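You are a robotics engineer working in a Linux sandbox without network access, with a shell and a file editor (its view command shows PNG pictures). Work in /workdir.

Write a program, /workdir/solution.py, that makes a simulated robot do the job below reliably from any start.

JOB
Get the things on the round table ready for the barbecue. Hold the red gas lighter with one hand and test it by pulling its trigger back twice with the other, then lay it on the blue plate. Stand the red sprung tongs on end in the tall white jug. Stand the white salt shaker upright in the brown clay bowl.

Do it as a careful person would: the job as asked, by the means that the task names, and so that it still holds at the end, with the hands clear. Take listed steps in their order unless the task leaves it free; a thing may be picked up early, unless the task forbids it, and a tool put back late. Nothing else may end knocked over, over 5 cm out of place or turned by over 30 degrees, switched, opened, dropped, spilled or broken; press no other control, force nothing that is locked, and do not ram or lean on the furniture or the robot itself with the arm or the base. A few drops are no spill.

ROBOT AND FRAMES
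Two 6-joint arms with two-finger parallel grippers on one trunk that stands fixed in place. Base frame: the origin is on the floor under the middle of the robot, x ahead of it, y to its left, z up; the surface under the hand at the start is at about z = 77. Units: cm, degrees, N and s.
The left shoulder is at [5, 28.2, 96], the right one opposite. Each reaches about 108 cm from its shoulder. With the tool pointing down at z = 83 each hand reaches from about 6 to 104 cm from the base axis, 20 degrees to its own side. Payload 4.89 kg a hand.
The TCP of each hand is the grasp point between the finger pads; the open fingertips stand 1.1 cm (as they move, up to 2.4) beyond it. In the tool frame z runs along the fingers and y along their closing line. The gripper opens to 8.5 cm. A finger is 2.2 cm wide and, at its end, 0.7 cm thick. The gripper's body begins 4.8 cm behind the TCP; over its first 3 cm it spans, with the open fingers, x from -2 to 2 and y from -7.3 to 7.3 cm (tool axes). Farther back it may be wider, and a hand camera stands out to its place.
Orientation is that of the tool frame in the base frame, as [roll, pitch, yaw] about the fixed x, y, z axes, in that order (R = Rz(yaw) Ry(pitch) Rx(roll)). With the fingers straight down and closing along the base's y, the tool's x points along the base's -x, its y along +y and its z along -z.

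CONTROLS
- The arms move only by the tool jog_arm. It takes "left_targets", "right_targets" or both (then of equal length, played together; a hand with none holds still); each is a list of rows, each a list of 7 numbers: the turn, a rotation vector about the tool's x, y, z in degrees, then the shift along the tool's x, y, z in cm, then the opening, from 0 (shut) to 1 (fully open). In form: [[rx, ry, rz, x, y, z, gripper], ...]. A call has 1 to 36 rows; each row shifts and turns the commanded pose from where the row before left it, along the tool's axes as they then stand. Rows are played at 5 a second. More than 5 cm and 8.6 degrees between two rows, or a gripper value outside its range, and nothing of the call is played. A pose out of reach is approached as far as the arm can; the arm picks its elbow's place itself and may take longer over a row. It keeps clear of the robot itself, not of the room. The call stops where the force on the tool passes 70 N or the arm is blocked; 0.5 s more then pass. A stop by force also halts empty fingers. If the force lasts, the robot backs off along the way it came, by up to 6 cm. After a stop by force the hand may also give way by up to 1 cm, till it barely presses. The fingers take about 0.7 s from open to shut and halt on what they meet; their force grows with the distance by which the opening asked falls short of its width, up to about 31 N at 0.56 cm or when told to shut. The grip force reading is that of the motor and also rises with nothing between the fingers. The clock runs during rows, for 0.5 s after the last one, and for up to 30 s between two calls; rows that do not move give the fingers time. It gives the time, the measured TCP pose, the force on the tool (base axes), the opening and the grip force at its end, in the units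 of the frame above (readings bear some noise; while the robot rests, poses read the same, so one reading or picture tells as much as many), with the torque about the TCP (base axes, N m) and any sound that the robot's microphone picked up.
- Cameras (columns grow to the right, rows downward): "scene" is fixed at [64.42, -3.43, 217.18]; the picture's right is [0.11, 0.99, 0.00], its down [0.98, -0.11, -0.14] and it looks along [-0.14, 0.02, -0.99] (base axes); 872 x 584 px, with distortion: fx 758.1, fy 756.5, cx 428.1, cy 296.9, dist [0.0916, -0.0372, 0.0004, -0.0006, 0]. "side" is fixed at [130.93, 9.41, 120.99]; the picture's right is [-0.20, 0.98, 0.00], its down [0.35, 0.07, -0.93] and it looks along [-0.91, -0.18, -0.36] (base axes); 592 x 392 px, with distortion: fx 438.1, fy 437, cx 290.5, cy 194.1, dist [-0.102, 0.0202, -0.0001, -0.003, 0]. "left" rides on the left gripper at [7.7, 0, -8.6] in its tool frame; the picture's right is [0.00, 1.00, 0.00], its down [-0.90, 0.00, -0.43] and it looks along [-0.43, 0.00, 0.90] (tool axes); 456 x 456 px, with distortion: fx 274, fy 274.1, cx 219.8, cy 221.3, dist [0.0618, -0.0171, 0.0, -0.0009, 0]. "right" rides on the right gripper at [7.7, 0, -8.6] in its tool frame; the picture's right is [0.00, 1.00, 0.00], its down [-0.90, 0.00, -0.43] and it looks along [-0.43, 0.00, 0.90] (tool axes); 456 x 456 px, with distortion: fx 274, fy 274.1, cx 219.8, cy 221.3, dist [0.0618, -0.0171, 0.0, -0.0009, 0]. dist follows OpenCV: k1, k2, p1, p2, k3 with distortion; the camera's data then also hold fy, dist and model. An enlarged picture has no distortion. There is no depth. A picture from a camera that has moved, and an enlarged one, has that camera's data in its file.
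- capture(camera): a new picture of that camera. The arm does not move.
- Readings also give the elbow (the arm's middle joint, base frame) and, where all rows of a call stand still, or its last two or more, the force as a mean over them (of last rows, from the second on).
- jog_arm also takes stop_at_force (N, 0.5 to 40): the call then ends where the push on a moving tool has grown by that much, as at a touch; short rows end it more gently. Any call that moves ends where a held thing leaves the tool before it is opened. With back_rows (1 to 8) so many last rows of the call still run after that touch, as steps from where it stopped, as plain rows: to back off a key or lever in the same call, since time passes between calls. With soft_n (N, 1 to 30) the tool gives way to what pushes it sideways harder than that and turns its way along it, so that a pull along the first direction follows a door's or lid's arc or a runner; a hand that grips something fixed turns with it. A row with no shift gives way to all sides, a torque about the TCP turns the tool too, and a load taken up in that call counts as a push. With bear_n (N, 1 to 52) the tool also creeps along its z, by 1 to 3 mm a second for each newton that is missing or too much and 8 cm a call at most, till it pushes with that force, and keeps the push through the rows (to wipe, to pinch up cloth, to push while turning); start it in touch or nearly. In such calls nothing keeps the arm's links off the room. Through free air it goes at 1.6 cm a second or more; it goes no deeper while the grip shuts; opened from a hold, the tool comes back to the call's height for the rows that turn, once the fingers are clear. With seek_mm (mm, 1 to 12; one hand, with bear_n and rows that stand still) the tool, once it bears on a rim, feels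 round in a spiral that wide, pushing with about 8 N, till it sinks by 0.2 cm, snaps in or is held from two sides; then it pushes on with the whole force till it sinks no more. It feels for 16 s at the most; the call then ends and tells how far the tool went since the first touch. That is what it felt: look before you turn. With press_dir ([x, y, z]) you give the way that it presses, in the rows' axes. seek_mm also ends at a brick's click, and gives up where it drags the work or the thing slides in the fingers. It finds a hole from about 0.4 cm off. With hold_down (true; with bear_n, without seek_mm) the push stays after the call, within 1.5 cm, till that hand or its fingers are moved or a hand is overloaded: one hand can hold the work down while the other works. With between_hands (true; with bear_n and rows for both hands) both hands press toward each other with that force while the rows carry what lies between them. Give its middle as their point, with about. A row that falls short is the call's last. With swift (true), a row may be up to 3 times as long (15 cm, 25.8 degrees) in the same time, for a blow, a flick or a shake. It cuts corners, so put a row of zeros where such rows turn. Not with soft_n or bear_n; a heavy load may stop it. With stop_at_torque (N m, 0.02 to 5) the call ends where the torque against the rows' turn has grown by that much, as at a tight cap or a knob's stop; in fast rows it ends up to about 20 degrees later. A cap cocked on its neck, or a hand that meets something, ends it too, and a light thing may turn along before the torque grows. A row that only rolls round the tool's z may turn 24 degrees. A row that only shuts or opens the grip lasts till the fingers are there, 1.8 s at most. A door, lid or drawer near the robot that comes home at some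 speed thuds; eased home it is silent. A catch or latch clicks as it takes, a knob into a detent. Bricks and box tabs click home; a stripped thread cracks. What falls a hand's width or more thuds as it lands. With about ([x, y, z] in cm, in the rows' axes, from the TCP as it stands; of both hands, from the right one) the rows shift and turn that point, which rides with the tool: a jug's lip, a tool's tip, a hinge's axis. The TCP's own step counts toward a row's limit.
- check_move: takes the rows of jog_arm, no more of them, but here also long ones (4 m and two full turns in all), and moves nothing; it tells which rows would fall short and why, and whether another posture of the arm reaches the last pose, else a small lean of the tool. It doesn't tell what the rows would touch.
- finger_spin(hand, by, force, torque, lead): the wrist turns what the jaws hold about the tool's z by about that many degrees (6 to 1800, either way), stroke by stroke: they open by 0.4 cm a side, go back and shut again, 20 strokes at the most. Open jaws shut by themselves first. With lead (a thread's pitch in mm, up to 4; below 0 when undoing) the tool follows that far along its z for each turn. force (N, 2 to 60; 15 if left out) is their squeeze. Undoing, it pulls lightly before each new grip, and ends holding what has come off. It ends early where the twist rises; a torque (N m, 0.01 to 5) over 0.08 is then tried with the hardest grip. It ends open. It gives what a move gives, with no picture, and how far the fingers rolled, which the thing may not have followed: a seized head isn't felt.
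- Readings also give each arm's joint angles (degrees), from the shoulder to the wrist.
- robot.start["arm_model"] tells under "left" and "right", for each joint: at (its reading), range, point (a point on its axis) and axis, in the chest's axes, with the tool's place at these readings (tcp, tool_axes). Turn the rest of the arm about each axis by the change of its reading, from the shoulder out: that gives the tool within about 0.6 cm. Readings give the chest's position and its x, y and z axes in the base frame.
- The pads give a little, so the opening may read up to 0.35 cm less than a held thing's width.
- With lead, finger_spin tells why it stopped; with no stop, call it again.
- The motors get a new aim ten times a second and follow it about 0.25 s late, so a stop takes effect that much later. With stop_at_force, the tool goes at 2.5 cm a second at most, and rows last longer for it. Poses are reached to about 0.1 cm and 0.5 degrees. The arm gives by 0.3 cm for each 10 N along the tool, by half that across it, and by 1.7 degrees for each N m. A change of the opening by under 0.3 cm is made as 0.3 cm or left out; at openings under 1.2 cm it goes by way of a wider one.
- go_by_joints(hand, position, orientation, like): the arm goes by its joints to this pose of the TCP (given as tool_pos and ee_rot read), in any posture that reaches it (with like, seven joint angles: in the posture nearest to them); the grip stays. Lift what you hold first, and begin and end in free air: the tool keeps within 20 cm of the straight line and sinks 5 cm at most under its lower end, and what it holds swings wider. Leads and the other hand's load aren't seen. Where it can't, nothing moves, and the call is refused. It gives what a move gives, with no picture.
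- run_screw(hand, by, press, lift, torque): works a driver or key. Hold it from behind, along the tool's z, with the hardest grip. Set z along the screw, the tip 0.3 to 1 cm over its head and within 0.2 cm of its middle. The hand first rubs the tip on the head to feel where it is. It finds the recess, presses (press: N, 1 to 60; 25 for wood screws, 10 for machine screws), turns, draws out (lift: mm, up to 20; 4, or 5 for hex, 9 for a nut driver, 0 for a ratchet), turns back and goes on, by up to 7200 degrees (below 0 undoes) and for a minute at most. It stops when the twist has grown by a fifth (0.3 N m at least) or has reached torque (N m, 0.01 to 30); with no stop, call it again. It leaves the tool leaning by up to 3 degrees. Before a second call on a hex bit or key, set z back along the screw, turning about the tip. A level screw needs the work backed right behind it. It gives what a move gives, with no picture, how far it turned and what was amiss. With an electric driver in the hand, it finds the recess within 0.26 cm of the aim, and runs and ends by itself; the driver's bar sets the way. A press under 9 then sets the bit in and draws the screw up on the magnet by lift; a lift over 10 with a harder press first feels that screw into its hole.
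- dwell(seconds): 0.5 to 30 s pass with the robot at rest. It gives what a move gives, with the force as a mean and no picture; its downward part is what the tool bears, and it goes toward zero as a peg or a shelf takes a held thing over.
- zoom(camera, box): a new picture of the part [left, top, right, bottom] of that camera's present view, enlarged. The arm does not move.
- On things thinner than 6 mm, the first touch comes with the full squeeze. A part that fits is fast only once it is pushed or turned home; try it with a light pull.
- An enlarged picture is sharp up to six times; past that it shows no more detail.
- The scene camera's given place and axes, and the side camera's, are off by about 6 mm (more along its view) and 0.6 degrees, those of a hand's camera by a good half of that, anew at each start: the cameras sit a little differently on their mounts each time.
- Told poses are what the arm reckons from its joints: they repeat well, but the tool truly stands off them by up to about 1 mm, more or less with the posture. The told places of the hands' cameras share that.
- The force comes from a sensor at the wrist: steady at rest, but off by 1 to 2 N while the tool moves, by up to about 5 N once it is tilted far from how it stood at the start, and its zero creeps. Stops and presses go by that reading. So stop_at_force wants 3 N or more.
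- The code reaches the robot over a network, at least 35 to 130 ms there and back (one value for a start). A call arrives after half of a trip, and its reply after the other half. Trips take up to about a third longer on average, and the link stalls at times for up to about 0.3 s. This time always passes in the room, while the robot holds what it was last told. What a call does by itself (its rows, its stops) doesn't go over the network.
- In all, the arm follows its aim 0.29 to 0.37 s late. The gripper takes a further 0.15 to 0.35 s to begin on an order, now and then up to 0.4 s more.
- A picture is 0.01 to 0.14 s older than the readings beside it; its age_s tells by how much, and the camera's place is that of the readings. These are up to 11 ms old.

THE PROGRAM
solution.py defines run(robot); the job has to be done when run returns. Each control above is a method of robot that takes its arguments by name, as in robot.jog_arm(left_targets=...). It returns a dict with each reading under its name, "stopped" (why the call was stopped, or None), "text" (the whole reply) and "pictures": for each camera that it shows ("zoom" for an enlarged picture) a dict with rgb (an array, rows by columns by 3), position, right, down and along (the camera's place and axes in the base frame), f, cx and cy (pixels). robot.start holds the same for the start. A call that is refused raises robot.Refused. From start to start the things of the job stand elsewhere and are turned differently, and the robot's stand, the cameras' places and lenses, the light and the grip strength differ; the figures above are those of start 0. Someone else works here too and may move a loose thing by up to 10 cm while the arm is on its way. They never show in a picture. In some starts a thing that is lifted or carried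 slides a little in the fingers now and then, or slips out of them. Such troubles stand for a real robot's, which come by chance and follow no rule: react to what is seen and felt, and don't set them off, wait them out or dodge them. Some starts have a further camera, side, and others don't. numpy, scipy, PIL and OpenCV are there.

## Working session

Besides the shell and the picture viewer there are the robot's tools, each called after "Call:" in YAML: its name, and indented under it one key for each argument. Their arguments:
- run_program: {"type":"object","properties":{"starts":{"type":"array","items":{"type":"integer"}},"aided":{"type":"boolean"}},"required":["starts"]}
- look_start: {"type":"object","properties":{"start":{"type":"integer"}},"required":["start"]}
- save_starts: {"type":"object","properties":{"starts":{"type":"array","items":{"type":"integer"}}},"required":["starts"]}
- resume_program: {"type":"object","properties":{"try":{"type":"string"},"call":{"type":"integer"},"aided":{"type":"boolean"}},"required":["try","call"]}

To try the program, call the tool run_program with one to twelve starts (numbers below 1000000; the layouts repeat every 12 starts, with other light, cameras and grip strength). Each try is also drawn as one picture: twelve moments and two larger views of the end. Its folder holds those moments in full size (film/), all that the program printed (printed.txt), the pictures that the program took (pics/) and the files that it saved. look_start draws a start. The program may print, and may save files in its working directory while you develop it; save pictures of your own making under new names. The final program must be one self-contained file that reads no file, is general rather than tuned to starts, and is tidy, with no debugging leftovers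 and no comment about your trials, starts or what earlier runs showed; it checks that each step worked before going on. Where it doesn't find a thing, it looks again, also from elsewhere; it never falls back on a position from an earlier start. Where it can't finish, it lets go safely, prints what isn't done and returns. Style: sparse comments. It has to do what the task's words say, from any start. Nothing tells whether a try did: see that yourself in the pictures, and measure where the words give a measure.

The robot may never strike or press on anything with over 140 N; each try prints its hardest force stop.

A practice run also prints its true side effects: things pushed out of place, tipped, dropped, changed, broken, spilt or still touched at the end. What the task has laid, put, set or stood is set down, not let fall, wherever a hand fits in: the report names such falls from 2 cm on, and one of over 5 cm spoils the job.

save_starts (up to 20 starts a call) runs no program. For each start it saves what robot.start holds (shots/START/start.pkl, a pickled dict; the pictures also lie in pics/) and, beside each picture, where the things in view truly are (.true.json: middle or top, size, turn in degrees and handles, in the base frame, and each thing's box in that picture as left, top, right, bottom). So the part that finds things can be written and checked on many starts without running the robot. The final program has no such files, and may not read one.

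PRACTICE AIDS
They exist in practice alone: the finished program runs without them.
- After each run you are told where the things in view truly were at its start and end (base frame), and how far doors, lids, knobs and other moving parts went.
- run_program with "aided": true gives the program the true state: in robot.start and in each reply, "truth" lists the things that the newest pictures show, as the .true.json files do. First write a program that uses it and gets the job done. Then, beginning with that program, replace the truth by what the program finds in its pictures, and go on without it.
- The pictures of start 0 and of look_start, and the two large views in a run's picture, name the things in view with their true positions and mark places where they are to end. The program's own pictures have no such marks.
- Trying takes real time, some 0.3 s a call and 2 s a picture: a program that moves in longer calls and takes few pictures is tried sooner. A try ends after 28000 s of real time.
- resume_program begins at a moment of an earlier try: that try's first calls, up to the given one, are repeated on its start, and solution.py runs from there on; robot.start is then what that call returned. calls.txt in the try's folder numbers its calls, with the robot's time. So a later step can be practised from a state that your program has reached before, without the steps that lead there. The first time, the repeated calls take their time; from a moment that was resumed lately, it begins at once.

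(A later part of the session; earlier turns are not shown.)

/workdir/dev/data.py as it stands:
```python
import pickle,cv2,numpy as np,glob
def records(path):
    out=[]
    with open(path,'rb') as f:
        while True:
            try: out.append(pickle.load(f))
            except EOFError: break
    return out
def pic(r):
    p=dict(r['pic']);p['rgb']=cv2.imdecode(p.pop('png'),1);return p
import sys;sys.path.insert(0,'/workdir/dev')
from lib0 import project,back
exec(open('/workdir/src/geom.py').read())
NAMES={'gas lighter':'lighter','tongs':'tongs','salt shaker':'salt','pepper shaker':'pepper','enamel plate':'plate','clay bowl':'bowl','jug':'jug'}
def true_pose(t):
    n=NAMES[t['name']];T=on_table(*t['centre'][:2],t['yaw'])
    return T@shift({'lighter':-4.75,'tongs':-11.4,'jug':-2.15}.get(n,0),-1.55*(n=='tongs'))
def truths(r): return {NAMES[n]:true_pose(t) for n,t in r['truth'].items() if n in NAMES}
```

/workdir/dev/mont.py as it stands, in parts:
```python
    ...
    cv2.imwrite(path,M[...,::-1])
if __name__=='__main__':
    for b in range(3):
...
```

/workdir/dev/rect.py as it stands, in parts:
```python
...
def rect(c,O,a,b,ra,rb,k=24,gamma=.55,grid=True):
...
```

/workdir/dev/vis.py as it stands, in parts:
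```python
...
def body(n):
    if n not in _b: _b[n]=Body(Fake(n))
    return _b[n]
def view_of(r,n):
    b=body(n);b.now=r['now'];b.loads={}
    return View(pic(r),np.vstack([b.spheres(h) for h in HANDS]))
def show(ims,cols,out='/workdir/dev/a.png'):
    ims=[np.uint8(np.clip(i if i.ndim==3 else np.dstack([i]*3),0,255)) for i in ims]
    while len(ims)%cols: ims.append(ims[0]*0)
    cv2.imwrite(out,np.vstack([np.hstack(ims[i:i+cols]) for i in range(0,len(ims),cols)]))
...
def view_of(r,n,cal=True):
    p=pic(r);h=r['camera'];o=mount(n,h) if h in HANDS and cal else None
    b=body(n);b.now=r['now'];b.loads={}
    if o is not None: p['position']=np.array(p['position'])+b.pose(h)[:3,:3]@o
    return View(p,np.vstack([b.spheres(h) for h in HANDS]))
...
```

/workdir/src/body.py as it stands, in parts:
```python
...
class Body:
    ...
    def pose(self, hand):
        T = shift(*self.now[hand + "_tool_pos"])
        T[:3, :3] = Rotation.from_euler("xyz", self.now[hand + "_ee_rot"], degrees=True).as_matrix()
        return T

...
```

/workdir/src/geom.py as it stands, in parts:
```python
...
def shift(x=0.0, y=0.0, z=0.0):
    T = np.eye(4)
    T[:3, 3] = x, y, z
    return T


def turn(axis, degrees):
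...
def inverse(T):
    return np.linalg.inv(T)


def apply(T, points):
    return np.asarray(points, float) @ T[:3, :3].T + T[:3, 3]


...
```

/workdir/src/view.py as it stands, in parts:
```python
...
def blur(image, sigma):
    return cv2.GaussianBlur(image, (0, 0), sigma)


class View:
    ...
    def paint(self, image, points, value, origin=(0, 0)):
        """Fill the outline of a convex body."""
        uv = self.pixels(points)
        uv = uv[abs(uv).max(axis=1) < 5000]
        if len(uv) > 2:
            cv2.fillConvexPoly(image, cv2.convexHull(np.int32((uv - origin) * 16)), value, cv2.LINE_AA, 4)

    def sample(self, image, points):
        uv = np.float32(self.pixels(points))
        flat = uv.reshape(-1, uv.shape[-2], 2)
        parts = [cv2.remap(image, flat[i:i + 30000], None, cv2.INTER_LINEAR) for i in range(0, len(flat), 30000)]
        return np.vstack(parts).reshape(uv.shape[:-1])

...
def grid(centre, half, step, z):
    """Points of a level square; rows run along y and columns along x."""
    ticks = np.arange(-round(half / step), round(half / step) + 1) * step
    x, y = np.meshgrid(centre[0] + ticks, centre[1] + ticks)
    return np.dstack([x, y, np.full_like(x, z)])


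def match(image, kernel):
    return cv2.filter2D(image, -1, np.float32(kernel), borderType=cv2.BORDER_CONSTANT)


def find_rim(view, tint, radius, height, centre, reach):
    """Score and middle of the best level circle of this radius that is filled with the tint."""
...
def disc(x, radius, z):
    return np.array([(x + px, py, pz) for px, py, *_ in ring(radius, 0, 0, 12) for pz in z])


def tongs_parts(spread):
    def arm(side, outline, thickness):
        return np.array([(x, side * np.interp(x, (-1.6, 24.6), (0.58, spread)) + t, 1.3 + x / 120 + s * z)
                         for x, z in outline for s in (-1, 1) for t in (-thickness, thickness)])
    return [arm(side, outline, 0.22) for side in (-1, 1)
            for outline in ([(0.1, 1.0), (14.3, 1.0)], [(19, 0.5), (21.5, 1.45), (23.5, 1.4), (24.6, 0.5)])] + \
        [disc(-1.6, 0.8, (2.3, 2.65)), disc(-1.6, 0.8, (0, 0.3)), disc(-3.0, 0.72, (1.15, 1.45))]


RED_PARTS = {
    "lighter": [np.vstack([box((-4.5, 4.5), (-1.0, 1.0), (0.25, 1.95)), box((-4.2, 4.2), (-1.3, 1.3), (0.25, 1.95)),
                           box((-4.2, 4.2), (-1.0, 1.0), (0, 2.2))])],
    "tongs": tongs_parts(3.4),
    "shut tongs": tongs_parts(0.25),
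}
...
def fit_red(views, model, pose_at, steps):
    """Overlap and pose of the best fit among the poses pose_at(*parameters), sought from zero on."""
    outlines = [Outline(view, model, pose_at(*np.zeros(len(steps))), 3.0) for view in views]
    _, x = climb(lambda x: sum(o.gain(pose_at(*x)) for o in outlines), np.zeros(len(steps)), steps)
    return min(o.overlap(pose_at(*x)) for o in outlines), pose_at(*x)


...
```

```bash
cd /workdir && python3 - <<'E'
s=open('src/view.py').read()
a=s.index("def tongs_parts");b=s.index("RED_PARTS = {")
s=s[:a]+'''def tongs_parts(spread):
    def arm(side, outline):
        return np.array([(x, side * np.interp(x, (-1.5, 24.5), (0.62, spread)) + t, 1.5 + s * z)
                         for x, z in outline for s in (-1, 1) for t in (-0.22, 0.22)])
    sleeve, paddle = [(0.4, 0.9), (14.4, 0.9)], [(19.4, 0.5), (21.8, 1.45), (23.4, 1.4), (24.5, 0.5)]
    hinge = [disc(-1.55, 0.8, (2.4, 2.8)), disc(-1.55, 0.8, (0, 0.4)), disc(-2.85, 0.8, (1.15, 1.45))]
    return [arm(side, outline) for side in (-1, 1) for outline in (sleeve, paddle)] + hinge


'''+s[b:]
s=s.replace('tongs_parts(3.4)','tongs_parts(3.45)')
s+='''

def fit_held(views, model, T, tool):
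    """Overlap and pose of a held thing that may have slid or swivelled between the pads."""
    pads = tool @ shift(z=1.0)
    fits = [fit_red(views, model, lambda x, z, a: pads @ shift(x, 0, z) @ turn("y", a + guess) @ inverse(pads) @ T, (0.4, 0.4, 4))
            for guess in (0, -15, 15, -30, 30, -45, 45)]
    return max(fits, key=lambda fit: fit[0])
'''
open('src/view.py','w').write(s)
E
python3 - <<'E'
exec(open('/workdir/dev/vis.py').read())
import time
ims=[]
for s in range(1,13):
    R=records(f'/workdir/runs/008_start{s}/data.pkl')
    for i,r in enumerate(R):
        for h,(n,g) in r['loads'].items():
            if n!='tongs' or r['camera']!=h: continue
            v=view_of(r,s);tool=body(s).pose(h);T=tool@inverse(g);t0=time.time()
            q,F=fit_held([v],'shut tongs',T,tool);t=r['truth']['tongs'];D=inverse(T)@F
            print(s,i,'ahead' if g[0,0]>0 else 'back ',f'{q:.2f} pitch {np.degrees(np.arctan2(-D[2,0],D[0,0])):.1f}','grip',apply(D,(7,0,1.5))-(7,0,1.5),'tip err',apply(D,(24,0,1.5))-(24,0,1.5),'tilt fit',np.degrees(np.arccos(F[2,2])).round(),'true',t['tilt'],'centre',apply(inverse(F),t['centre']),round(time.time()-t0,1))
            if s in(1,4,10,7) :
                m=np.zeros(v.shape,np.uint8)
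                for part in RED_PARTS['shut tongs']: v.paint(m,apply(F,part),255)
                p=pic(r);K=np.array([[p['f'],0,p['cx']],[0,p['fy'],p['cy']],[0,0,1]]);rgb=cv2.undistort(p['rgb'],K,np.array(p['dist']))[...,::-1].copy()
                cv2.drawContours(rgb,cv2.findContours(np.uint8(m>127),cv2.RETR_LIST,1)[0],-1,(0,255,0),1);ims.append(rgb[:,110:340])
show(ims,6)
E
```

```text
1 17 ahead 0.81 pitch 2.5 grip [ 0.46 -0.   -0.02] tip err [ 0.45 -0.   -0.76] tilt fit 3.0 true 0 centre [10.93 -0.21  1.69] 0.6
1 18 ahead 0.66 pitch 8.0 grip [ 0.33 -0.   -0.66] tip err [ 0.17 -0.   -3.03] tilt fit 90.0 true 93 centre [11.17 -0.18  1.23] 0.6
1 20 ahead 0.53 pitch 56.0 grip [ 0.68 -0.   -0.74] tip err [ -6.81   0.01 -14.83] tilt fit 138.0 true 92 centre [ 9.59 -0.24  4.55] 0.7
2 17 back  0.69 pitch 1.0 grip [ 0.21 -0.   -0.13] tip err [ 0.21 -0.   -0.42] tilt fit 1.0 true 0 centre [11.19 -0.25  1.7 ] 0.6
2 18 back  0.65 pitch 1.5 grip [ 0.29 -0.   -0.31] tip err [ 0.29 -0.   -0.76] tilt fit 83.0 true 82 centre [11.16 -0.23  1.8 ] 0.7
2 20 back  0.62 pitch 3.5 grip [ 0.18 -0.   -0.49] tip err [ 0.15 -0.   -1.52] tilt fit 85.0 true 82 centre [11.15 -0.27  2.12] 0.6
3 17 back  0.66 pitch 1.0 grip [ 0.19 -0.   -0.08] tip err [ 0.19 -0.   -0.38] tilt fit 1.0 true 0 centre [11.22 -0.29  1.66] 0.8
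3 18 back  0.60 pitch -21.0 grip [0.81 0.01 2.37] tip err [-0.32  0.03  8.46] tilt fit 60.0 true 82 centre [ 9.56 -0.27 -2.1 ] 0.7
3 20 back  0.56 pitch -26.5 grip [0.36 0.01 3.27] tip err [-1.43  0.04 10.85] tilt fit 56.0 true 83 centre [ 9.17 -0.32 -3.24] 0.7
4 23 ahead 0.81 pitch -1.0 grip [ 0.53  0.   -0.63] tip err [ 0.53  0.   -0.33] tilt fit 1.0 true 0 centre [10.95 -0.21  2.06] 0.5
4 24 ahead 0.54 pitch 42.0 grip [ 1.03  0.   -2.38] tip err [ -3.33   0.02 -13.76] tilt fit 124.0 true 124 centre [ 9.11 -0.11  2.88] 0.6
4 26 ahead 0.00 pitch -56.0 grip [-5.58 -0.01  3.87] tip err [-13.07  -0.04  17.96] tilt fit 26.0 true 124 centre [ 6.55 -0.09 -9.69] 0.6
5 17 ahead 0.78 pitch 9.0 grip [0.23 0.   0.79] tip err [ 0.02 -0.   -1.87] tilt fit 9.0 true 0 centre [11.25 -0.27  1.37] 0.6
5 18 ahead 0.62 pitch 15.0 grip [ 0.96 -0.    0.62] tip err [ 0.38 -0.01 -3.78] tilt fit 96.0 true 82 centre [10.52 -0.35  1.7 ] 0.6
5 20 ahead 0.56 pitch 34.0 grip [ 0.93 -0.   -0.09] tip err [-1.97 -0.01 -9.6 ] tilt fit 116.0 true 83 centre [ 9.8  -0.3   3.42] 0.5
6 17 ahead 0.54 pitch 10.0 grip [0.18 0.   2.01] tip err [-0.08 -0.   -0.94] tilt fit 10.0 true 0 centre [11.45 -0.25  0.24] 0.7
6 18 ahead 0.58 pitch 11.0 grip [ 0.35 -0.    0.57] tip err [ 0.04 -0.   -2.68] tilt fit 93.0 true 82 centre [10.89 -0.32  1.68] 0.6
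6 20 ahead 0.77 pitch -45.0 grip [-2.63  0.01  1.53] tip err [-7.61  0.05 13.55] tilt fit 37.0 true 82 centre [10.65 -0.29 -4.37] 0.8
7 17 ahead 0.74 pitch 10.5 grip [ 0.45 -0.    0.97] tip err [ 0.17  0.01 -2.13] tilt fit 10.0 true 0 centre [11.06 -0.25  1.27] 0.4
7 18 ahead 0.75 pitch 11.5 grip [ 0.84  0.   -0.33] tip err [ 0.5   0.01 -3.72] tilt fit 93.0 true 82 centre [10.48 -0.21  2.5 ] 0.4
7 20 ahead 0.67 pitch -63.0 grip [-2.66 -0.01  1.4 ] tip err [-11.95  -0.07  16.55] tilt fit 19.0 true 82 centre [ 8.93 -0.12 -5.33] 0.5
8 20 back  0.69 pitch 27.0 grip [ 4.12 -0.01 -0.48] tip err [ 2.26  0.01 -8.19] tilt fit 27.0 true 0 centre [ 7.06 -0.16  2.07] 0.6
8 21 back  0.58 pitch -3.0 grip [ 1.34 -0.   -0.89] tip err [ 1.32 -0.   -0.  ] tilt fit 79.0 true 82 centre [10.15 -0.14  2.24] 0.3
8 23 back  0.55 pitch -2.5 grip [ 1.25 -0.   -0.94] tip err [ 1.23 -0.   -0.2 ] tilt fit 80.0 true 83 centre [10.16 -0.12  2.28] 0.4
9 17 back  0.71 pitch 1.0 grip [ 0.26  0.   -0.11] tip err [ 0.25  0.   -0.4 ] tilt fit 1.0 true 0 centre [11.18 -0.24  1.67] 0.5
9 18 back  0.64 pitch -0.5 grip [ 0.47  0.   -0.05] tip err [0.47 0.   0.09] tilt fit 81.0 true 82 centre [10.92 -0.2   1.43] 0.5
9 20 back  0.62 pitch -1.0 grip [ 0.46  0.   -0.  ] tip err [0.45 0.   0.29] tilt fit 81.0 true 82 centre [11.   -0.26  1.3 ] 0.4
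10 18 back  0.60 pitch -5.0 grip [ 1.18  0.   -0.24] tip err [ 1.12 -0.    1.24] tilt fit 5.0 true 0 centre [10.34 -0.24  1.45] 0.3
10 19 back  0.67 pitch 6.0 grip [ 0.31  0.   -0.6 ] tip err [ 0.21  0.   -2.38] tilt fit 88.0 true 85 centre [11.29 -0.2   2.06] 0.4
10 21 back  0.65 pitch 9.5 grip [ 0.15  0.   -1.07] tip err [-0.09  0.01 -3.88] tilt fit 92.0 true 86 centre [11.36 -0.18  2.82] 0.5
11 22 back  0.70 pitch -5.0 grip [0.37 0.   0.84] tip err [0.3  0.   2.32] tilt fit 5.0 true 0 centre [10.94 -0.05  0.31] 0.4
11 23 back  0.72 pitch 10.0 grip [1.28 0.   0.06] tip err [ 1.02 -0.   -2.9 ] tilt fit 92.0 true 82 centre [10.12 -0.02  1.96] 0.4
11 25 back  0.73 pitch 10.0 grip [1.38 0.   0.  ] tip err [ 1.12 -0.   -2.95] tilt fit 92.0 true 82 centre [ 9.92 -0.04  1.97] 0.4
12 17 ahead 0.84 pitch 1.0 grip [ 0.58 -0.   -0.34] tip err [ 0.58 -0.   -0.64] tilt fit 1.0 true 0 centre [10.8  -0.25  1.91] 0.3
12 18 ahead 0.66 pitch 1.0 grip [ 0.46 -0.   -0.07] tip err [ 0.45 -0.   -0.37] tilt fit 83.0 true 82 centre [10.93 -0.23  1.63] 0.3
12 20 ahead 0.54 pitch -24.5 grip [-3.61  0.03  1.01] tip err [-5.14  0.04  8.06] tilt fit 58.0 true 83 centre [13.83 -0.24 -2.75] 0.4
```

View /workdir/dev/a.png

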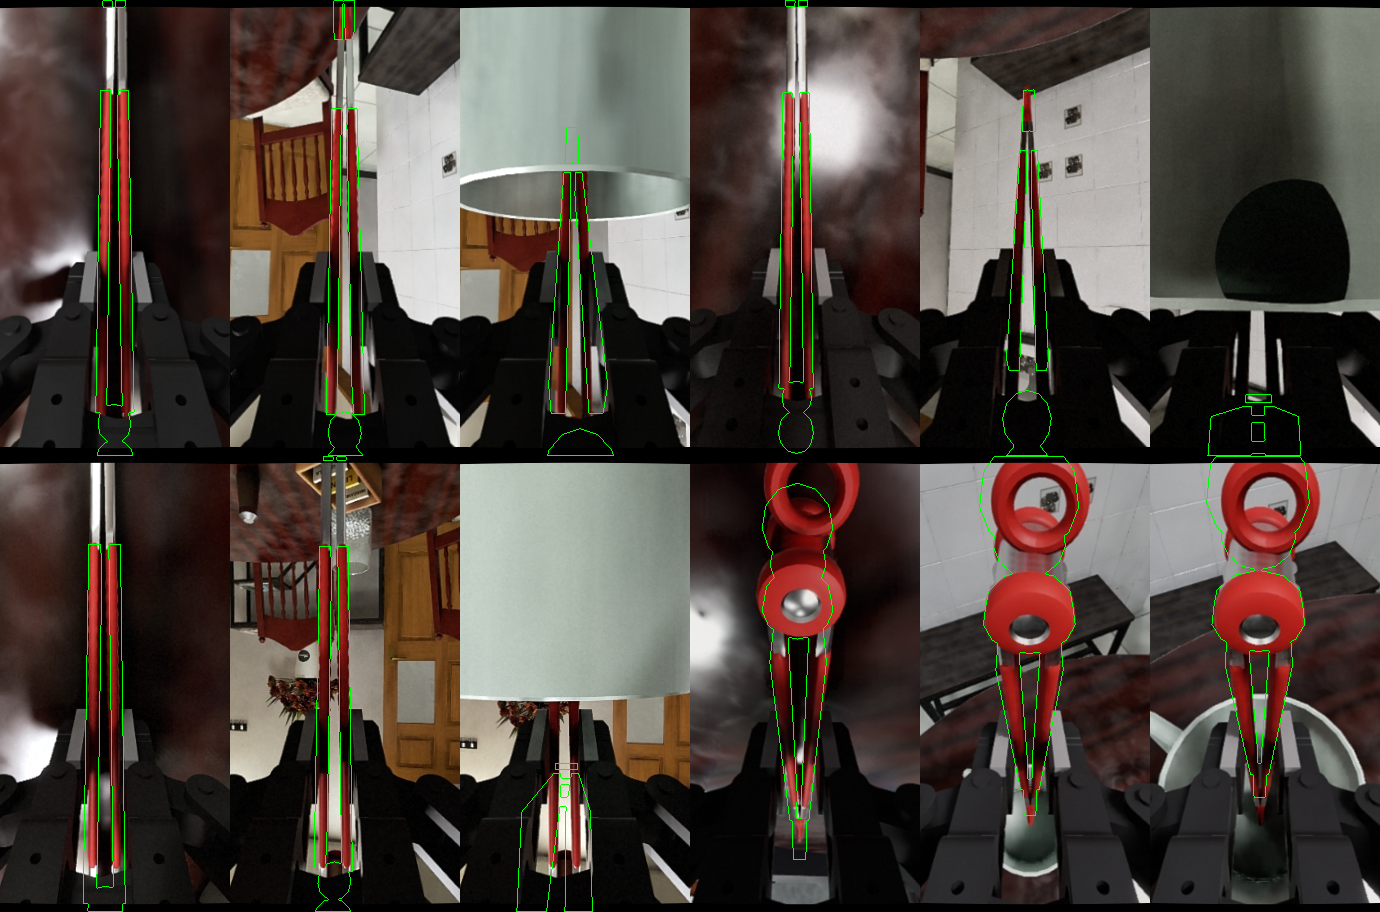

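```bash
cd /workdir && python3 - <<'E'
exec(open('/workdir/dev/vis.py').read())
import time
for s in range(1,13):
    R=records(f'/workdir/runs/008_start{s}/data.pkl')
    for i,r in enumerate(R[:-2]):
        for h,(n,g) in r['loads'].items():
            if n!='lighter' or r['camera']!=OTHER[h] or R[i+1]['camera']!=h or R[i+1]['call']!=r['call']+1: continue
            a,b,c=view_of(r,s),view_of(R[i+1],s),view_of(R[i+2],s);tool=body(s).pose(h);T=tool@inverse(g);t=r['truth']['lighter trigger']['centre'];o=[]
            for vs in ([a],[b],[a,b],[c,b]):
                q,F=fit_held(vs,'lighter',T,tool);D=inverse(T)@F;o.append(f"q {q:.2f} p {np.degrees(np.arctan2(-D[2,0],D[0,0])):5.1f} e {apply(inverse(T),apply(F,(2.05,0,2.6)))-apply(inverse(T),t)}")
            print(s,'true',apply(inverse(T),t),r['truth']['gas lighter']['tilt'],*o,sep=' | ')
E
```

```text
1 | true | [2.01 0.   2.5 ] | 0 | q 0.76 p  -0.5 e [-0.41 -0.   -0.18] | q 0.81 p   3.0 e [-0.03 -0.    0.1 ] | q 0.75 p   3.0 e [-0.13 -0.    0.16] | q 0.75 p   3.0 e [-0.03 -0.    0.1 ]
2 | true | [2.03 0.07 2.56] | 0 | q 0.85 p  -6.0 e [-0.14 -0.07  0.33] | q 0.82 p   1.0 e [ 0.03 -0.07 -0.02] | q 0.82 p   1.0 e [ 0.03 -0.07 -0.02] | q 0.82 p   2.0 e [-0.15 -0.07  0.04]
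3 | true | [ 2.08 -0.    2.58] | 0 | q 0.91 p  -3.0 e [-0.39  0.   -0.23] | q 0.76 p   5.0 e [-0.64  0.    0.23] | q 0.76 p   3.5 e [-0.24  0.    0.03] | q 0.76 p   3.5 e [-0.24  0.    0.03]
4 | true | [1.91 0.01 2.57] | 0 | q 0.88 p  -0.5 e [-0.26 -0.    0.06] | q 0.90 p  -1.0 e [ 0.43 -0.   -0.32] | q 0.87 p   1.0 e [-0.11 -0.   -0.07] | q 0.84 p  -0.0 e [-0.03 -0.   -0.07]
5 | true | [1.99 0.05 2.52] | 0 | q 0.79 p  14.5 e [ 0.54 -0.05  0.87] | q 0.84 p   1.0 e [ 0.02 -0.05  0.11] | q 0.78 p   1.5 e [-0.07 -0.05  0.14] | q 0.75 p  -3.0 e [ 0.33 -0.06  0.14]
6 | true | [ 1.97 -0.13  2.58] | 0 | q 0.79 p  -5.5 e [0.12 0.13 0.64] | q 0.80 p  35.5 e [ 0.25  0.11 -3.73] | q 0.74 p   2.0 e [0.02 0.13 0.15] | q 0.71 p   3.5 e [-0.06  0.13  0.12]
7 | true | [2.11 0.01 2.54] | 1 | q 0.86 p  -3.0 e [-0.38 -0.01 -0.16] | q 0.74 p   0.5 e [ 0.18 -0.01  0.12] | q 0.74 p   2.0 e [-0.06 -0.01  0.17] | q 0.74 p   2.5 e [-0.12 -0.01  0.16]
8 | true | [2.08 0.08 2.55] | 0 | q 0.80 p  -6.5 e [ 0.08 -0.08  0.3 ] | q 0.83 p  -0.5 e [ 0.46 -0.08  0.02] | q 0.77 p  -0.0 e [ 0.28 -0.08  0.11] | q 0.83 p   0.5 e [ 0.19 -0.08  0.15]
9 | true | [ 2.01 -0.06  2.6 ] | 0 | q 0.86 p  -2.0 e [-0.55  0.06 -0.68] | q 0.79 p   1.5 e [0.13 0.06 0.08] | q 0.79 p   2.0 e [-0.03  0.06  0.13] | q 0.79 p   2.5 e [-0.05  0.06  0.14]
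10 | true | [2.01 0.06 2.55] | 0 | q 0.77 p  -1.5 e [-0.28 -0.06  0.07] | q 0.87 p  -0.5 e [ 0.09 -0.06 -0.01] | q 0.77 p   1.5 e [-0.15 -0.06  0.01] | q 0.82 p   0.5 e [-0.09 -0.06  0.05]
11 | true | [1.91 0.02 2.54] | 0 | q 0.89 p  -5.0 e [-0.13 -0.02  0.22] | q 0.80 p   2.5 e [-0.29 -0.02  0.29] | q 0.79 p   1.0 e [-0.02 -0.02  0.19] | q 0.79 p   1.5 e [-0.02 -0.02  0.16]
12 | true | [2.   0.08 2.59] | 0 | q 0.88 p  -4.5 e [-0.21 -0.08  0.04] | q 0.80 p  36.5 e [ 0.24 -0.09 -3.91] | q 0.80 p   1.5 e [-0.02 -0.08  0.16] | q 0.80 p   3.0 e [-0.08 -0.08  0.09]
```

```bash
cd /workdir && cat >> src/view.py <<'E'


def shaker_scores(view, places):
    """How well upright shakers at these places would explain the view: (any shaker, paleness of its body)."""
    toward = (view.position - places) * (1, 1, 0)
    toward /= np.linalg.norm(toward, axis=1)[:, None]
    across = np.cross((0, 0, 1), toward)

    def shades(spots):
        radius, height, angle = np.array(spots, float).T
        angle = np.radians(angle)
        local = np.column_stack([radius * np.cos(angle), radius * np.sin(angle), height])
        points = places[:, None] + local @ np.stack([toward, across, np.broadcast_to((0, 0, 1), across.shape)], axis=1)
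        return view.sample(view.grey, points), view.sample(view.clear, points).mean(axis=1)

    front = (-60, -30, 0, 30, 60)
    cone, clear = shades([(1.25, 7.15, a) for a in front + (-90, 90)] + [(0.5, 7.7, a) for a in (0, 90, 180, 270)])
    band, clear_band = shades([(1.62, 6.3, a) for a in front])
    body, _ = shades([(1.68, 5.2, a) for a in front] + [(1.75, 3.8, a) for a in front])
    around, _ = shades([(2.1, 6.9, a) for a in (-150, -120, -90, 90, 120, 150, 180)])
    inside, _ = shades([(1.2, 7.2, a) for a in (-150, -120, -90, 90, 120, 150, 180)])
    flanks, _ = shades([(r, z, a) for r in (1.3, 2.3) for z in (2, 3.5, 5) for a in (-90, 90)])
    step = np.sort(np.tanh(1.5 * (cone[:, :5] - band)), axis=1)[:, :4].mean(axis=1)
    rim = np.tanh(2 * abs(inside - around)).mean(axis=1)
    sides = np.tanh(3 * abs(flanks[:, :6] - flanks[:, 6:])).mean(axis=1)
    even = np.exp(-2 * np.maximum(cone.std(axis=1) - 0.25, 0)) * np.exp(-2 * np.maximum(body.std(axis=1) - 0.15, 0))
    pale = np.tanh(1.5 * (body.mean(axis=1) - band.mean(axis=1)))
    score = np.maximum(step, 0) * even * (0.2 + 0.5 * rim + 0.3 * sides)
    return score, pale, np.minimum(clear, clear_band) > 0.9
E
python3 - <<'E'
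exec(open('/workdir/dev/vis.py').read())
import time
rows=[];fps=[]
for s in range(1,13):
    R=records(f'/workdir/runs/008_start{s}/data.pkl');v=view_of(R[0],s);tab=find_rim(v,'table',55,0,np.array([80,0]),45)[1]
    for i,r in enumerate(R):
        if r['loads'] or r['truth'].get('salt shaker',{}).get('foot_top_z',[77])[0]>77.2: continue
        if r['camera']=='scene' and i: continue
        v=view_of(r,s);T=truths(R[26]);T.update(truths(r));P=grid(tab,55,.3,TABLE).reshape(-1,3);P=P[np.linalg.norm(P[:,:2]-tab,axis=1)<54]
        d=v.position-P-(0,0,6);D=np.linalg.norm(d,axis=1);P=P[(d[:,2]/D>np.cos(np.radians(62)))&(v.f/D>3)]
        if not len(P): continue
        P=P[v.sample(v.white,P[:,None]+(0,0,7.7))[:,0]>60]
        if not len(P): continue
        sc,pale,cl=shaker_scores(v,P);sc=sc*cl;far=np.ones(len(P),bool)
        for n in ('salt','pepper'):
            if n not in T: continue
            c=T[n][:3,3];dd=np.linalg.norm(P-c,axis=1);far&=dd>3.5;d=v.position-c-(0,0,6);D=np.linalg.norm(d);ang=np.degrees(np.arccos(d[2]/D))
            if ang<60 and v.f/D>3.2 and shaker_scores(v,c[None])[2][0]:
                k=(sc*(dd<3.5)).argmax();rows.append((n=='salt',s,i,D,ang,sc[k],pale[k],dd[k]))
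        k=(sc*far).argmax();near=min([(np.linalg.norm(np.array(t['centre'][:2])-P[k,:2]),n) for n,t in {**R[26]['truth'],**r['truth']}.items()]);fps.append((sc[k].round(2),s,i,pale[k].round(2),near[1],near[0].round()))
a=np.array(rows)
for k in (0,1):
    b=a[a[:,0]==k];print(len(b),'score',np.percentile(b[:,5],[5,25,50]),'pale',np.percentile(b[:,6],[0,5,50,95,100]),'err',np.percentile(b[:,7],[50,90,100]));print(b[np.argsort(b[:,5])[:14],1:])
for f in sorted(fps)[-20:]: print(*f)
print(np.percentile([f[0] for f in fps],[25,50,75]))
E
```

```text
49 score [0.49 0.57 0.66] pale [-0.36 -0.29 -0.05  0.24  0.3 ] err [0.41 0.94 1.73]
[[  3.    26.    11.03  44.84   0.28  -0.08   0.  ]
 [  3.    25.    15.3   38.95   0.37  -0.26   1.62]
 [  9.     0.   114.81  24.43   0.49  -0.1    0.6 ]
 [  7.     0.   108.88  20.06   0.49   0.15   0.82]
 [  3.    13.    70.92  54.56   0.52  -0.32   0.9 ]
 [  6.    36.    35.58  40.63   0.53  -0.05   0.5 ]
 [  7.    24.    37.17  43.72   0.53  -0.06   0.14]
 [  7.    22.    62.97  45.93   0.55   0.06   0.22]
 [  6.     0.   116.63  27.74   0.55   0.07   1.22]
 [  6.    24.    35.58  40.79   0.55  -0.11   0.32]
 [  6.    30.    35.52  40.69   0.55  -0.13   0.32]
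 [  3.    24.    35.42  22.28   0.57  -0.1    0.42]
 [  5.     0.   110.73  29.97   0.57   0.06   1.73]
 [  3.     0.   119.92  17.92   0.57  -0.13   0.42]]
55 score [0.29 0.42 0.51] pale [-0.56 -0.25  0.84  0.98  0.98] err [0.3  1.74 3.45]
[[  5.    24.    36.12  12.06   0.28  -0.07   0.14]
 [  5.    23.    33.85  23.96   0.28   0.81   0.41]
 [ 11.     0.   110.33  22.07   0.29  -0.23   1.75]
 [  8.     0.   107.9   15.59   0.29  -0.11   1.27]
 [  6.     0.   118.49  29.4    0.32   0.61   1.24]
 [  2.     0.    96.36  13.41   0.34   0.04   0.64]
 [  7.     0.   109.31  20.67   0.34   0.76   0.61]
 [ 12.    25.    19.89  23.18   0.34  -0.29   3.  ]
 [  2.    24.    35.92  27.17   0.35   0.63   0.22]
 [  1.    26.    15.3   46.09   0.36   0.97   0.36]
 [ 12.    24.    37.05  12.26   0.37  -0.12   0.1 ]
 [  5.    14.    41.58  40.05   0.4    0.85   0.41]
 [  5.     1.    47.6   47.21   0.41   0.95   0.41]
 [  5.     0.   100.36  17.1    0.41   0.72   1.12]]
0.56 5 24 0.56 tea sachet 7.0
0.56 8 4 -0.22 lighter trigger 5.0
0.56 10 22 -0.21 jug 20.0
0.56 10 25 0.68 sugar jar 10.0
0.57 5 23 -0.03 clay bowl 38.0
0.57 8 26 -0.27 sugar jar 11.0
0.58 3 0 -0.0 tongs 18.0
0.58 6 13 0.0 clay bowl 34.0
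0.58 6 23 0.59 pepper shaker 6.0
0.59 6 22 -0.25 sugar jar 13.0
0.59 6 29 0.58 pepper shaker 6.0
0.59 9 24 -0.23 sugar jar 12.0
0.6 4 19 -0.42 salt shaker 11.0
0.6 6 35 0.63 pepper shaker 6.0
0.6 8 25 0.1 sachet box 30.0
0.6 10 24 0.04 salt shaker 4.0
0.63 2 23 0.57 salt shaker 5.0
0.66 5 21 -0.42 jug 7.0
0.68 4 1 -0.38 salt shaker 11.0
0.7 11 0 -0.22 salt shaker 11.0
[0.27 0.42 0.49]
```

```bash
cd /workdir && cat > dev/shk.py <<'E'
exec(open('/workdir/dev/vis.py').read())
from rect import rect
import time
def crop(r,c,label):
    p=r['pic'];c=np.array([c[0],c[1],81.]);d=c-p['position'];D=np.linalg.norm(d);d/=D;a=np.cross(d,(0,0,1));a/=np.linalg.norm(a);b=np.cross(d,a)
    im=rect(pic(r),c,a,b,(-5,5),(-6,6),k=12,gamma=.8,grid=False)[...,::-1].copy();cv2.putText(im,label,(1,10),0,.35,(0,255,255),1);return im
rows=[];fps=[];low=[]
for s in range(1,13):
    R=records(f'/workdir/runs/008_start{s}/data.pkl');v=view_of(R[0],s);tab=find_rim(v,'table',55,0,np.array([80,0]),45)[1]
    pep=truths(R[-1])['pepper']
    for i,r in enumerate(R):
        if r['loads'] or r['truth'].get('salt shaker',{}).get('foot_top_z',[77])[0]>77.2: continue
        if r['camera']=='scene' and i: continue
        if s==6 and i>26: continue
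        v=view_of(r,s);T=truths(R[23]);T['pepper']=pep;T.update(truths(r));P=grid(tab,55,.3,TABLE).reshape(-1,3);P=P[np.linalg.norm(P[:,:2]-tab,axis=1)<53]
        d=v.position-P-(0,0,6);D=np.linalg.norm(d,axis=1);P=P[(d[:,2]/D>np.cos(np.radians(62)))&(v.f/D>3)]
        if not len(P): continue
        P=P[v.sample(v.white,P[:,None]+(0,0,7.7))[:,0]>60]
        if not len(P): continue
        sc,pale,cl=shaker_scores(v,P);sc=sc*cl;far=np.ones(len(P),bool)
        for n in ('salt','pepper'):
            if n not in T: continue
            c=T[n][:3,3];dd=np.linalg.norm(P-c,axis=1);far&=dd>3.5;d=v.position-c-(0,0,6);D=np.linalg.norm(d);ang=np.degrees(np.arccos(d[2]/D))
            if ang<60 and v.f/D>3.2 and shaker_scores(v,c[None])[2][0]:
                k=(sc*(dd<3.5)).argmax();rows.append((n=='salt',s,i,D,ang,sc[k],pale[k],dd[k]));low.append((sc[k],crop(r,P[k],f'{s}.{i} {sc[k]:.2f} {pale[k]:.1f}')))
        k=(sc*far).argmax();fps.append((sc[k],crop(r,P[k],f'{s}.{i} {sc[k]:.2f} {pale[k]:.1f}')))
a=np.array(rows)
for k in (0,1):
  for hand in (0,1):
    b=a[(a[:,0]==k)&((a[:,2]>0)==hand)];print(['pepper','salt'][k],['scene','hand'][hand],len(b),'score',np.percentile(b[:,5],[0,5,25,50]),'pale',np.percentile(b[:,6],[0,5,50,95,100]),'err',np.percentile(b[:,7],[50,90,100]))
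print('fp',np.percentile([f[0] for f in fps],[25,50,75,95,100]))
show([f[1] for f in sorted(fps,key=lambda f:-f[0])[:26]]+[f[1] for f in sorted(low,key=lambda f:f[0])[:26]],13)
E
python3 dev/shk.py
```

```text
pepper scene 10 score [0.49 0.49 0.55 0.57] pale [-0.23 -0.22 -0.12  0.11  0.15] err [0.81 1.35 1.73]
pepper hand 38 score [0.28 0.49 0.59 0.68] pale [-0.38 -0.33 -0.05  0.28  0.3 ] err [0.34 0.66 1.62]
salt scene 11 score [0.29 0.29 0.33 0.41] pale [-0.56 -0.52  0.18  0.74  0.76] err [1.24 1.75 1.8 ]
salt hand 42 score [0.28 0.34 0.43 0.53] pale [-0.29 -0.06  0.91  0.98  0.98] err [0.22 0.51 3.45]
fp [0.27 0.41 0.49 0.57 0.66]
```

View /workdir/dev/a.png

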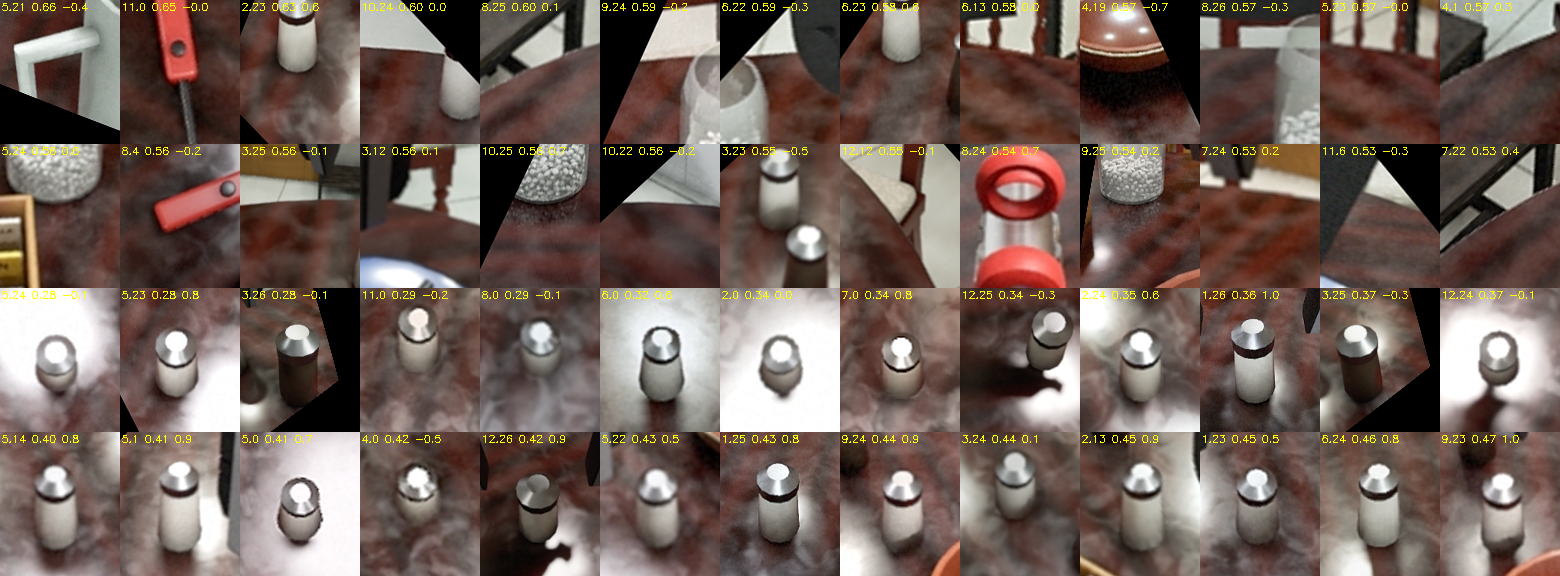

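```bash
cd /workdir && cat > dev/shk2.py <<'E'
exec(open('/workdir/dev/vis.py').read())
from rect import rect
def crop(r,c,label):
    p=r['pic'];c=np.array([c[0],c[1],81.]);d=c-p['position'];D=np.linalg.norm(d);d/=D;a=np.cross(d,(0,0,1));a/=np.linalg.norm(a);b=np.cross(d,a)
    im=rect(pic(r),c,a,b,(-5,5),(-6,6),k=12,gamma=.8,grid=False)[...,::-1].copy();cv2.putText(im,label,(1,10),0,.35,(0,255,255),1);return im
def roundness(view,points,step,radius,soft=.3):
    grey=blur(view.sample(view.grey,points),1.0)
    slope=cv2.Sobel(grey,-1,1,0)+1j*cv2.Sobel(grey,-1,0,1)
    edges=slope**2/(abs(slope)**2+soft**2)
    off=grid((0,0),radius+4*step,step,0)@(1,1j,0)
    ring=np.exp(-.5*((abs(off)-radius)/(1.0*step))**2);k=ring/ring.sum()*np.exp(2j*np.angle(off))
    return match(edges.real,k.real)+match(edges.imag,k.imag)
data=[]
for s in range(1,13):
    R=records(f'/workdir/runs/008_start{s}/data.pkl');pep=truths(R[-1])['pepper']
    for i,r in enumerate(R):
        if r['loads'] or r['truth'].get('salt shaker',{}).get('foot_top_z',[77])[0]>77.2 or r['camera']=='scene' or (s==6 and i>26): continue
        T=truths(R[23]);T['pepper']=pep;T.update(truths(r));v=view_of(r,s)
        for n in ('salt','pepper'):
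            if n not in T: continue
            c=T[n][:3,3];d=v.position-c-(0,0,6);D=np.linalg.norm(d);ang=np.degrees(np.arccos(d[2]/D))
            if ang<60 and v.f/D>4.2 and shaker_scores(v,c[None])[2][0]: v.tints=v.red=None;data.append((v,c,n,ang,D))
if __name__=='__main__':
  for rad,zs in ((.7,(7.7,)),(.8,(7.5,7.7,7.9)),(.9,(7.7,)),(1.4,(6.8,)),(1.5,(6.6,6.8,7.0)),(1.6,(6.6,6.8,7)),(1.7,(6.8,))):
    for z in zs:
        o=[];e=[]
        for v,c,n,ang,D in data:
            P=grid(c,4,.1,TABLE+z);m=roundness(v,P,.1,rad)*(np.linalg.norm(P[...,:2]-c[:2],axis=2)<1.2);k=np.unravel_index(m.argmax(),m.shape);o.append(m[k])
            t=(v.position-c)[:2];t/=np.linalg.norm(t);e.append((P[k][:2]-c[:2])@t)
        print(rad,z,np.percentile(o,[0,5,25,50]),'bias toward camera',np.median(e).round(2),np.std(e).round(2))
E
python3 dev/shk2.py
```

```text
0.7 7.7 [0.33 0.42 0.55 0.64] bias toward camera -0.05 0.23
0.8 7.5 [0.42 0.47 0.56 0.63] bias toward camera -0.2 0.53
0.8 7.7 [0.31 0.37 0.51 0.62] bias toward camera -0.05 0.33
0.8 7.9 [0.24 0.3  0.51 0.62] bias toward camera 0.14 0.24
0.9 7.7 [0.28 0.34 0.44 0.53] bias toward camera 0.0 0.47
1.4 6.8 [0.41 0.46 0.58 0.62] bias toward camera 0.01 0.26
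1.5 6.6 [0.41 0.49 0.61 0.67] bias toward camera -0.22 0.23
1.5 6.8 [0.43 0.5  0.62 0.68] bias toward camera -0.08 0.2
1.5 7.0 [0.43 0.5  0.62 0.67] bias toward camera 0.09 0.19
1.6 6.6 [0.48 0.53 0.61 0.67] bias toward camera -0.33 0.25
1.6 6.8 [0.48 0.53 0.61 0.67] bias toward camera -0.1 0.23
1.6 7 [0.49 0.53 0.6  0.67] bias toward camera 0.07 0.2
1.7 6.8 [0.43 0.49 0.54 0.63] bias toward camera -0.15 0.26
```

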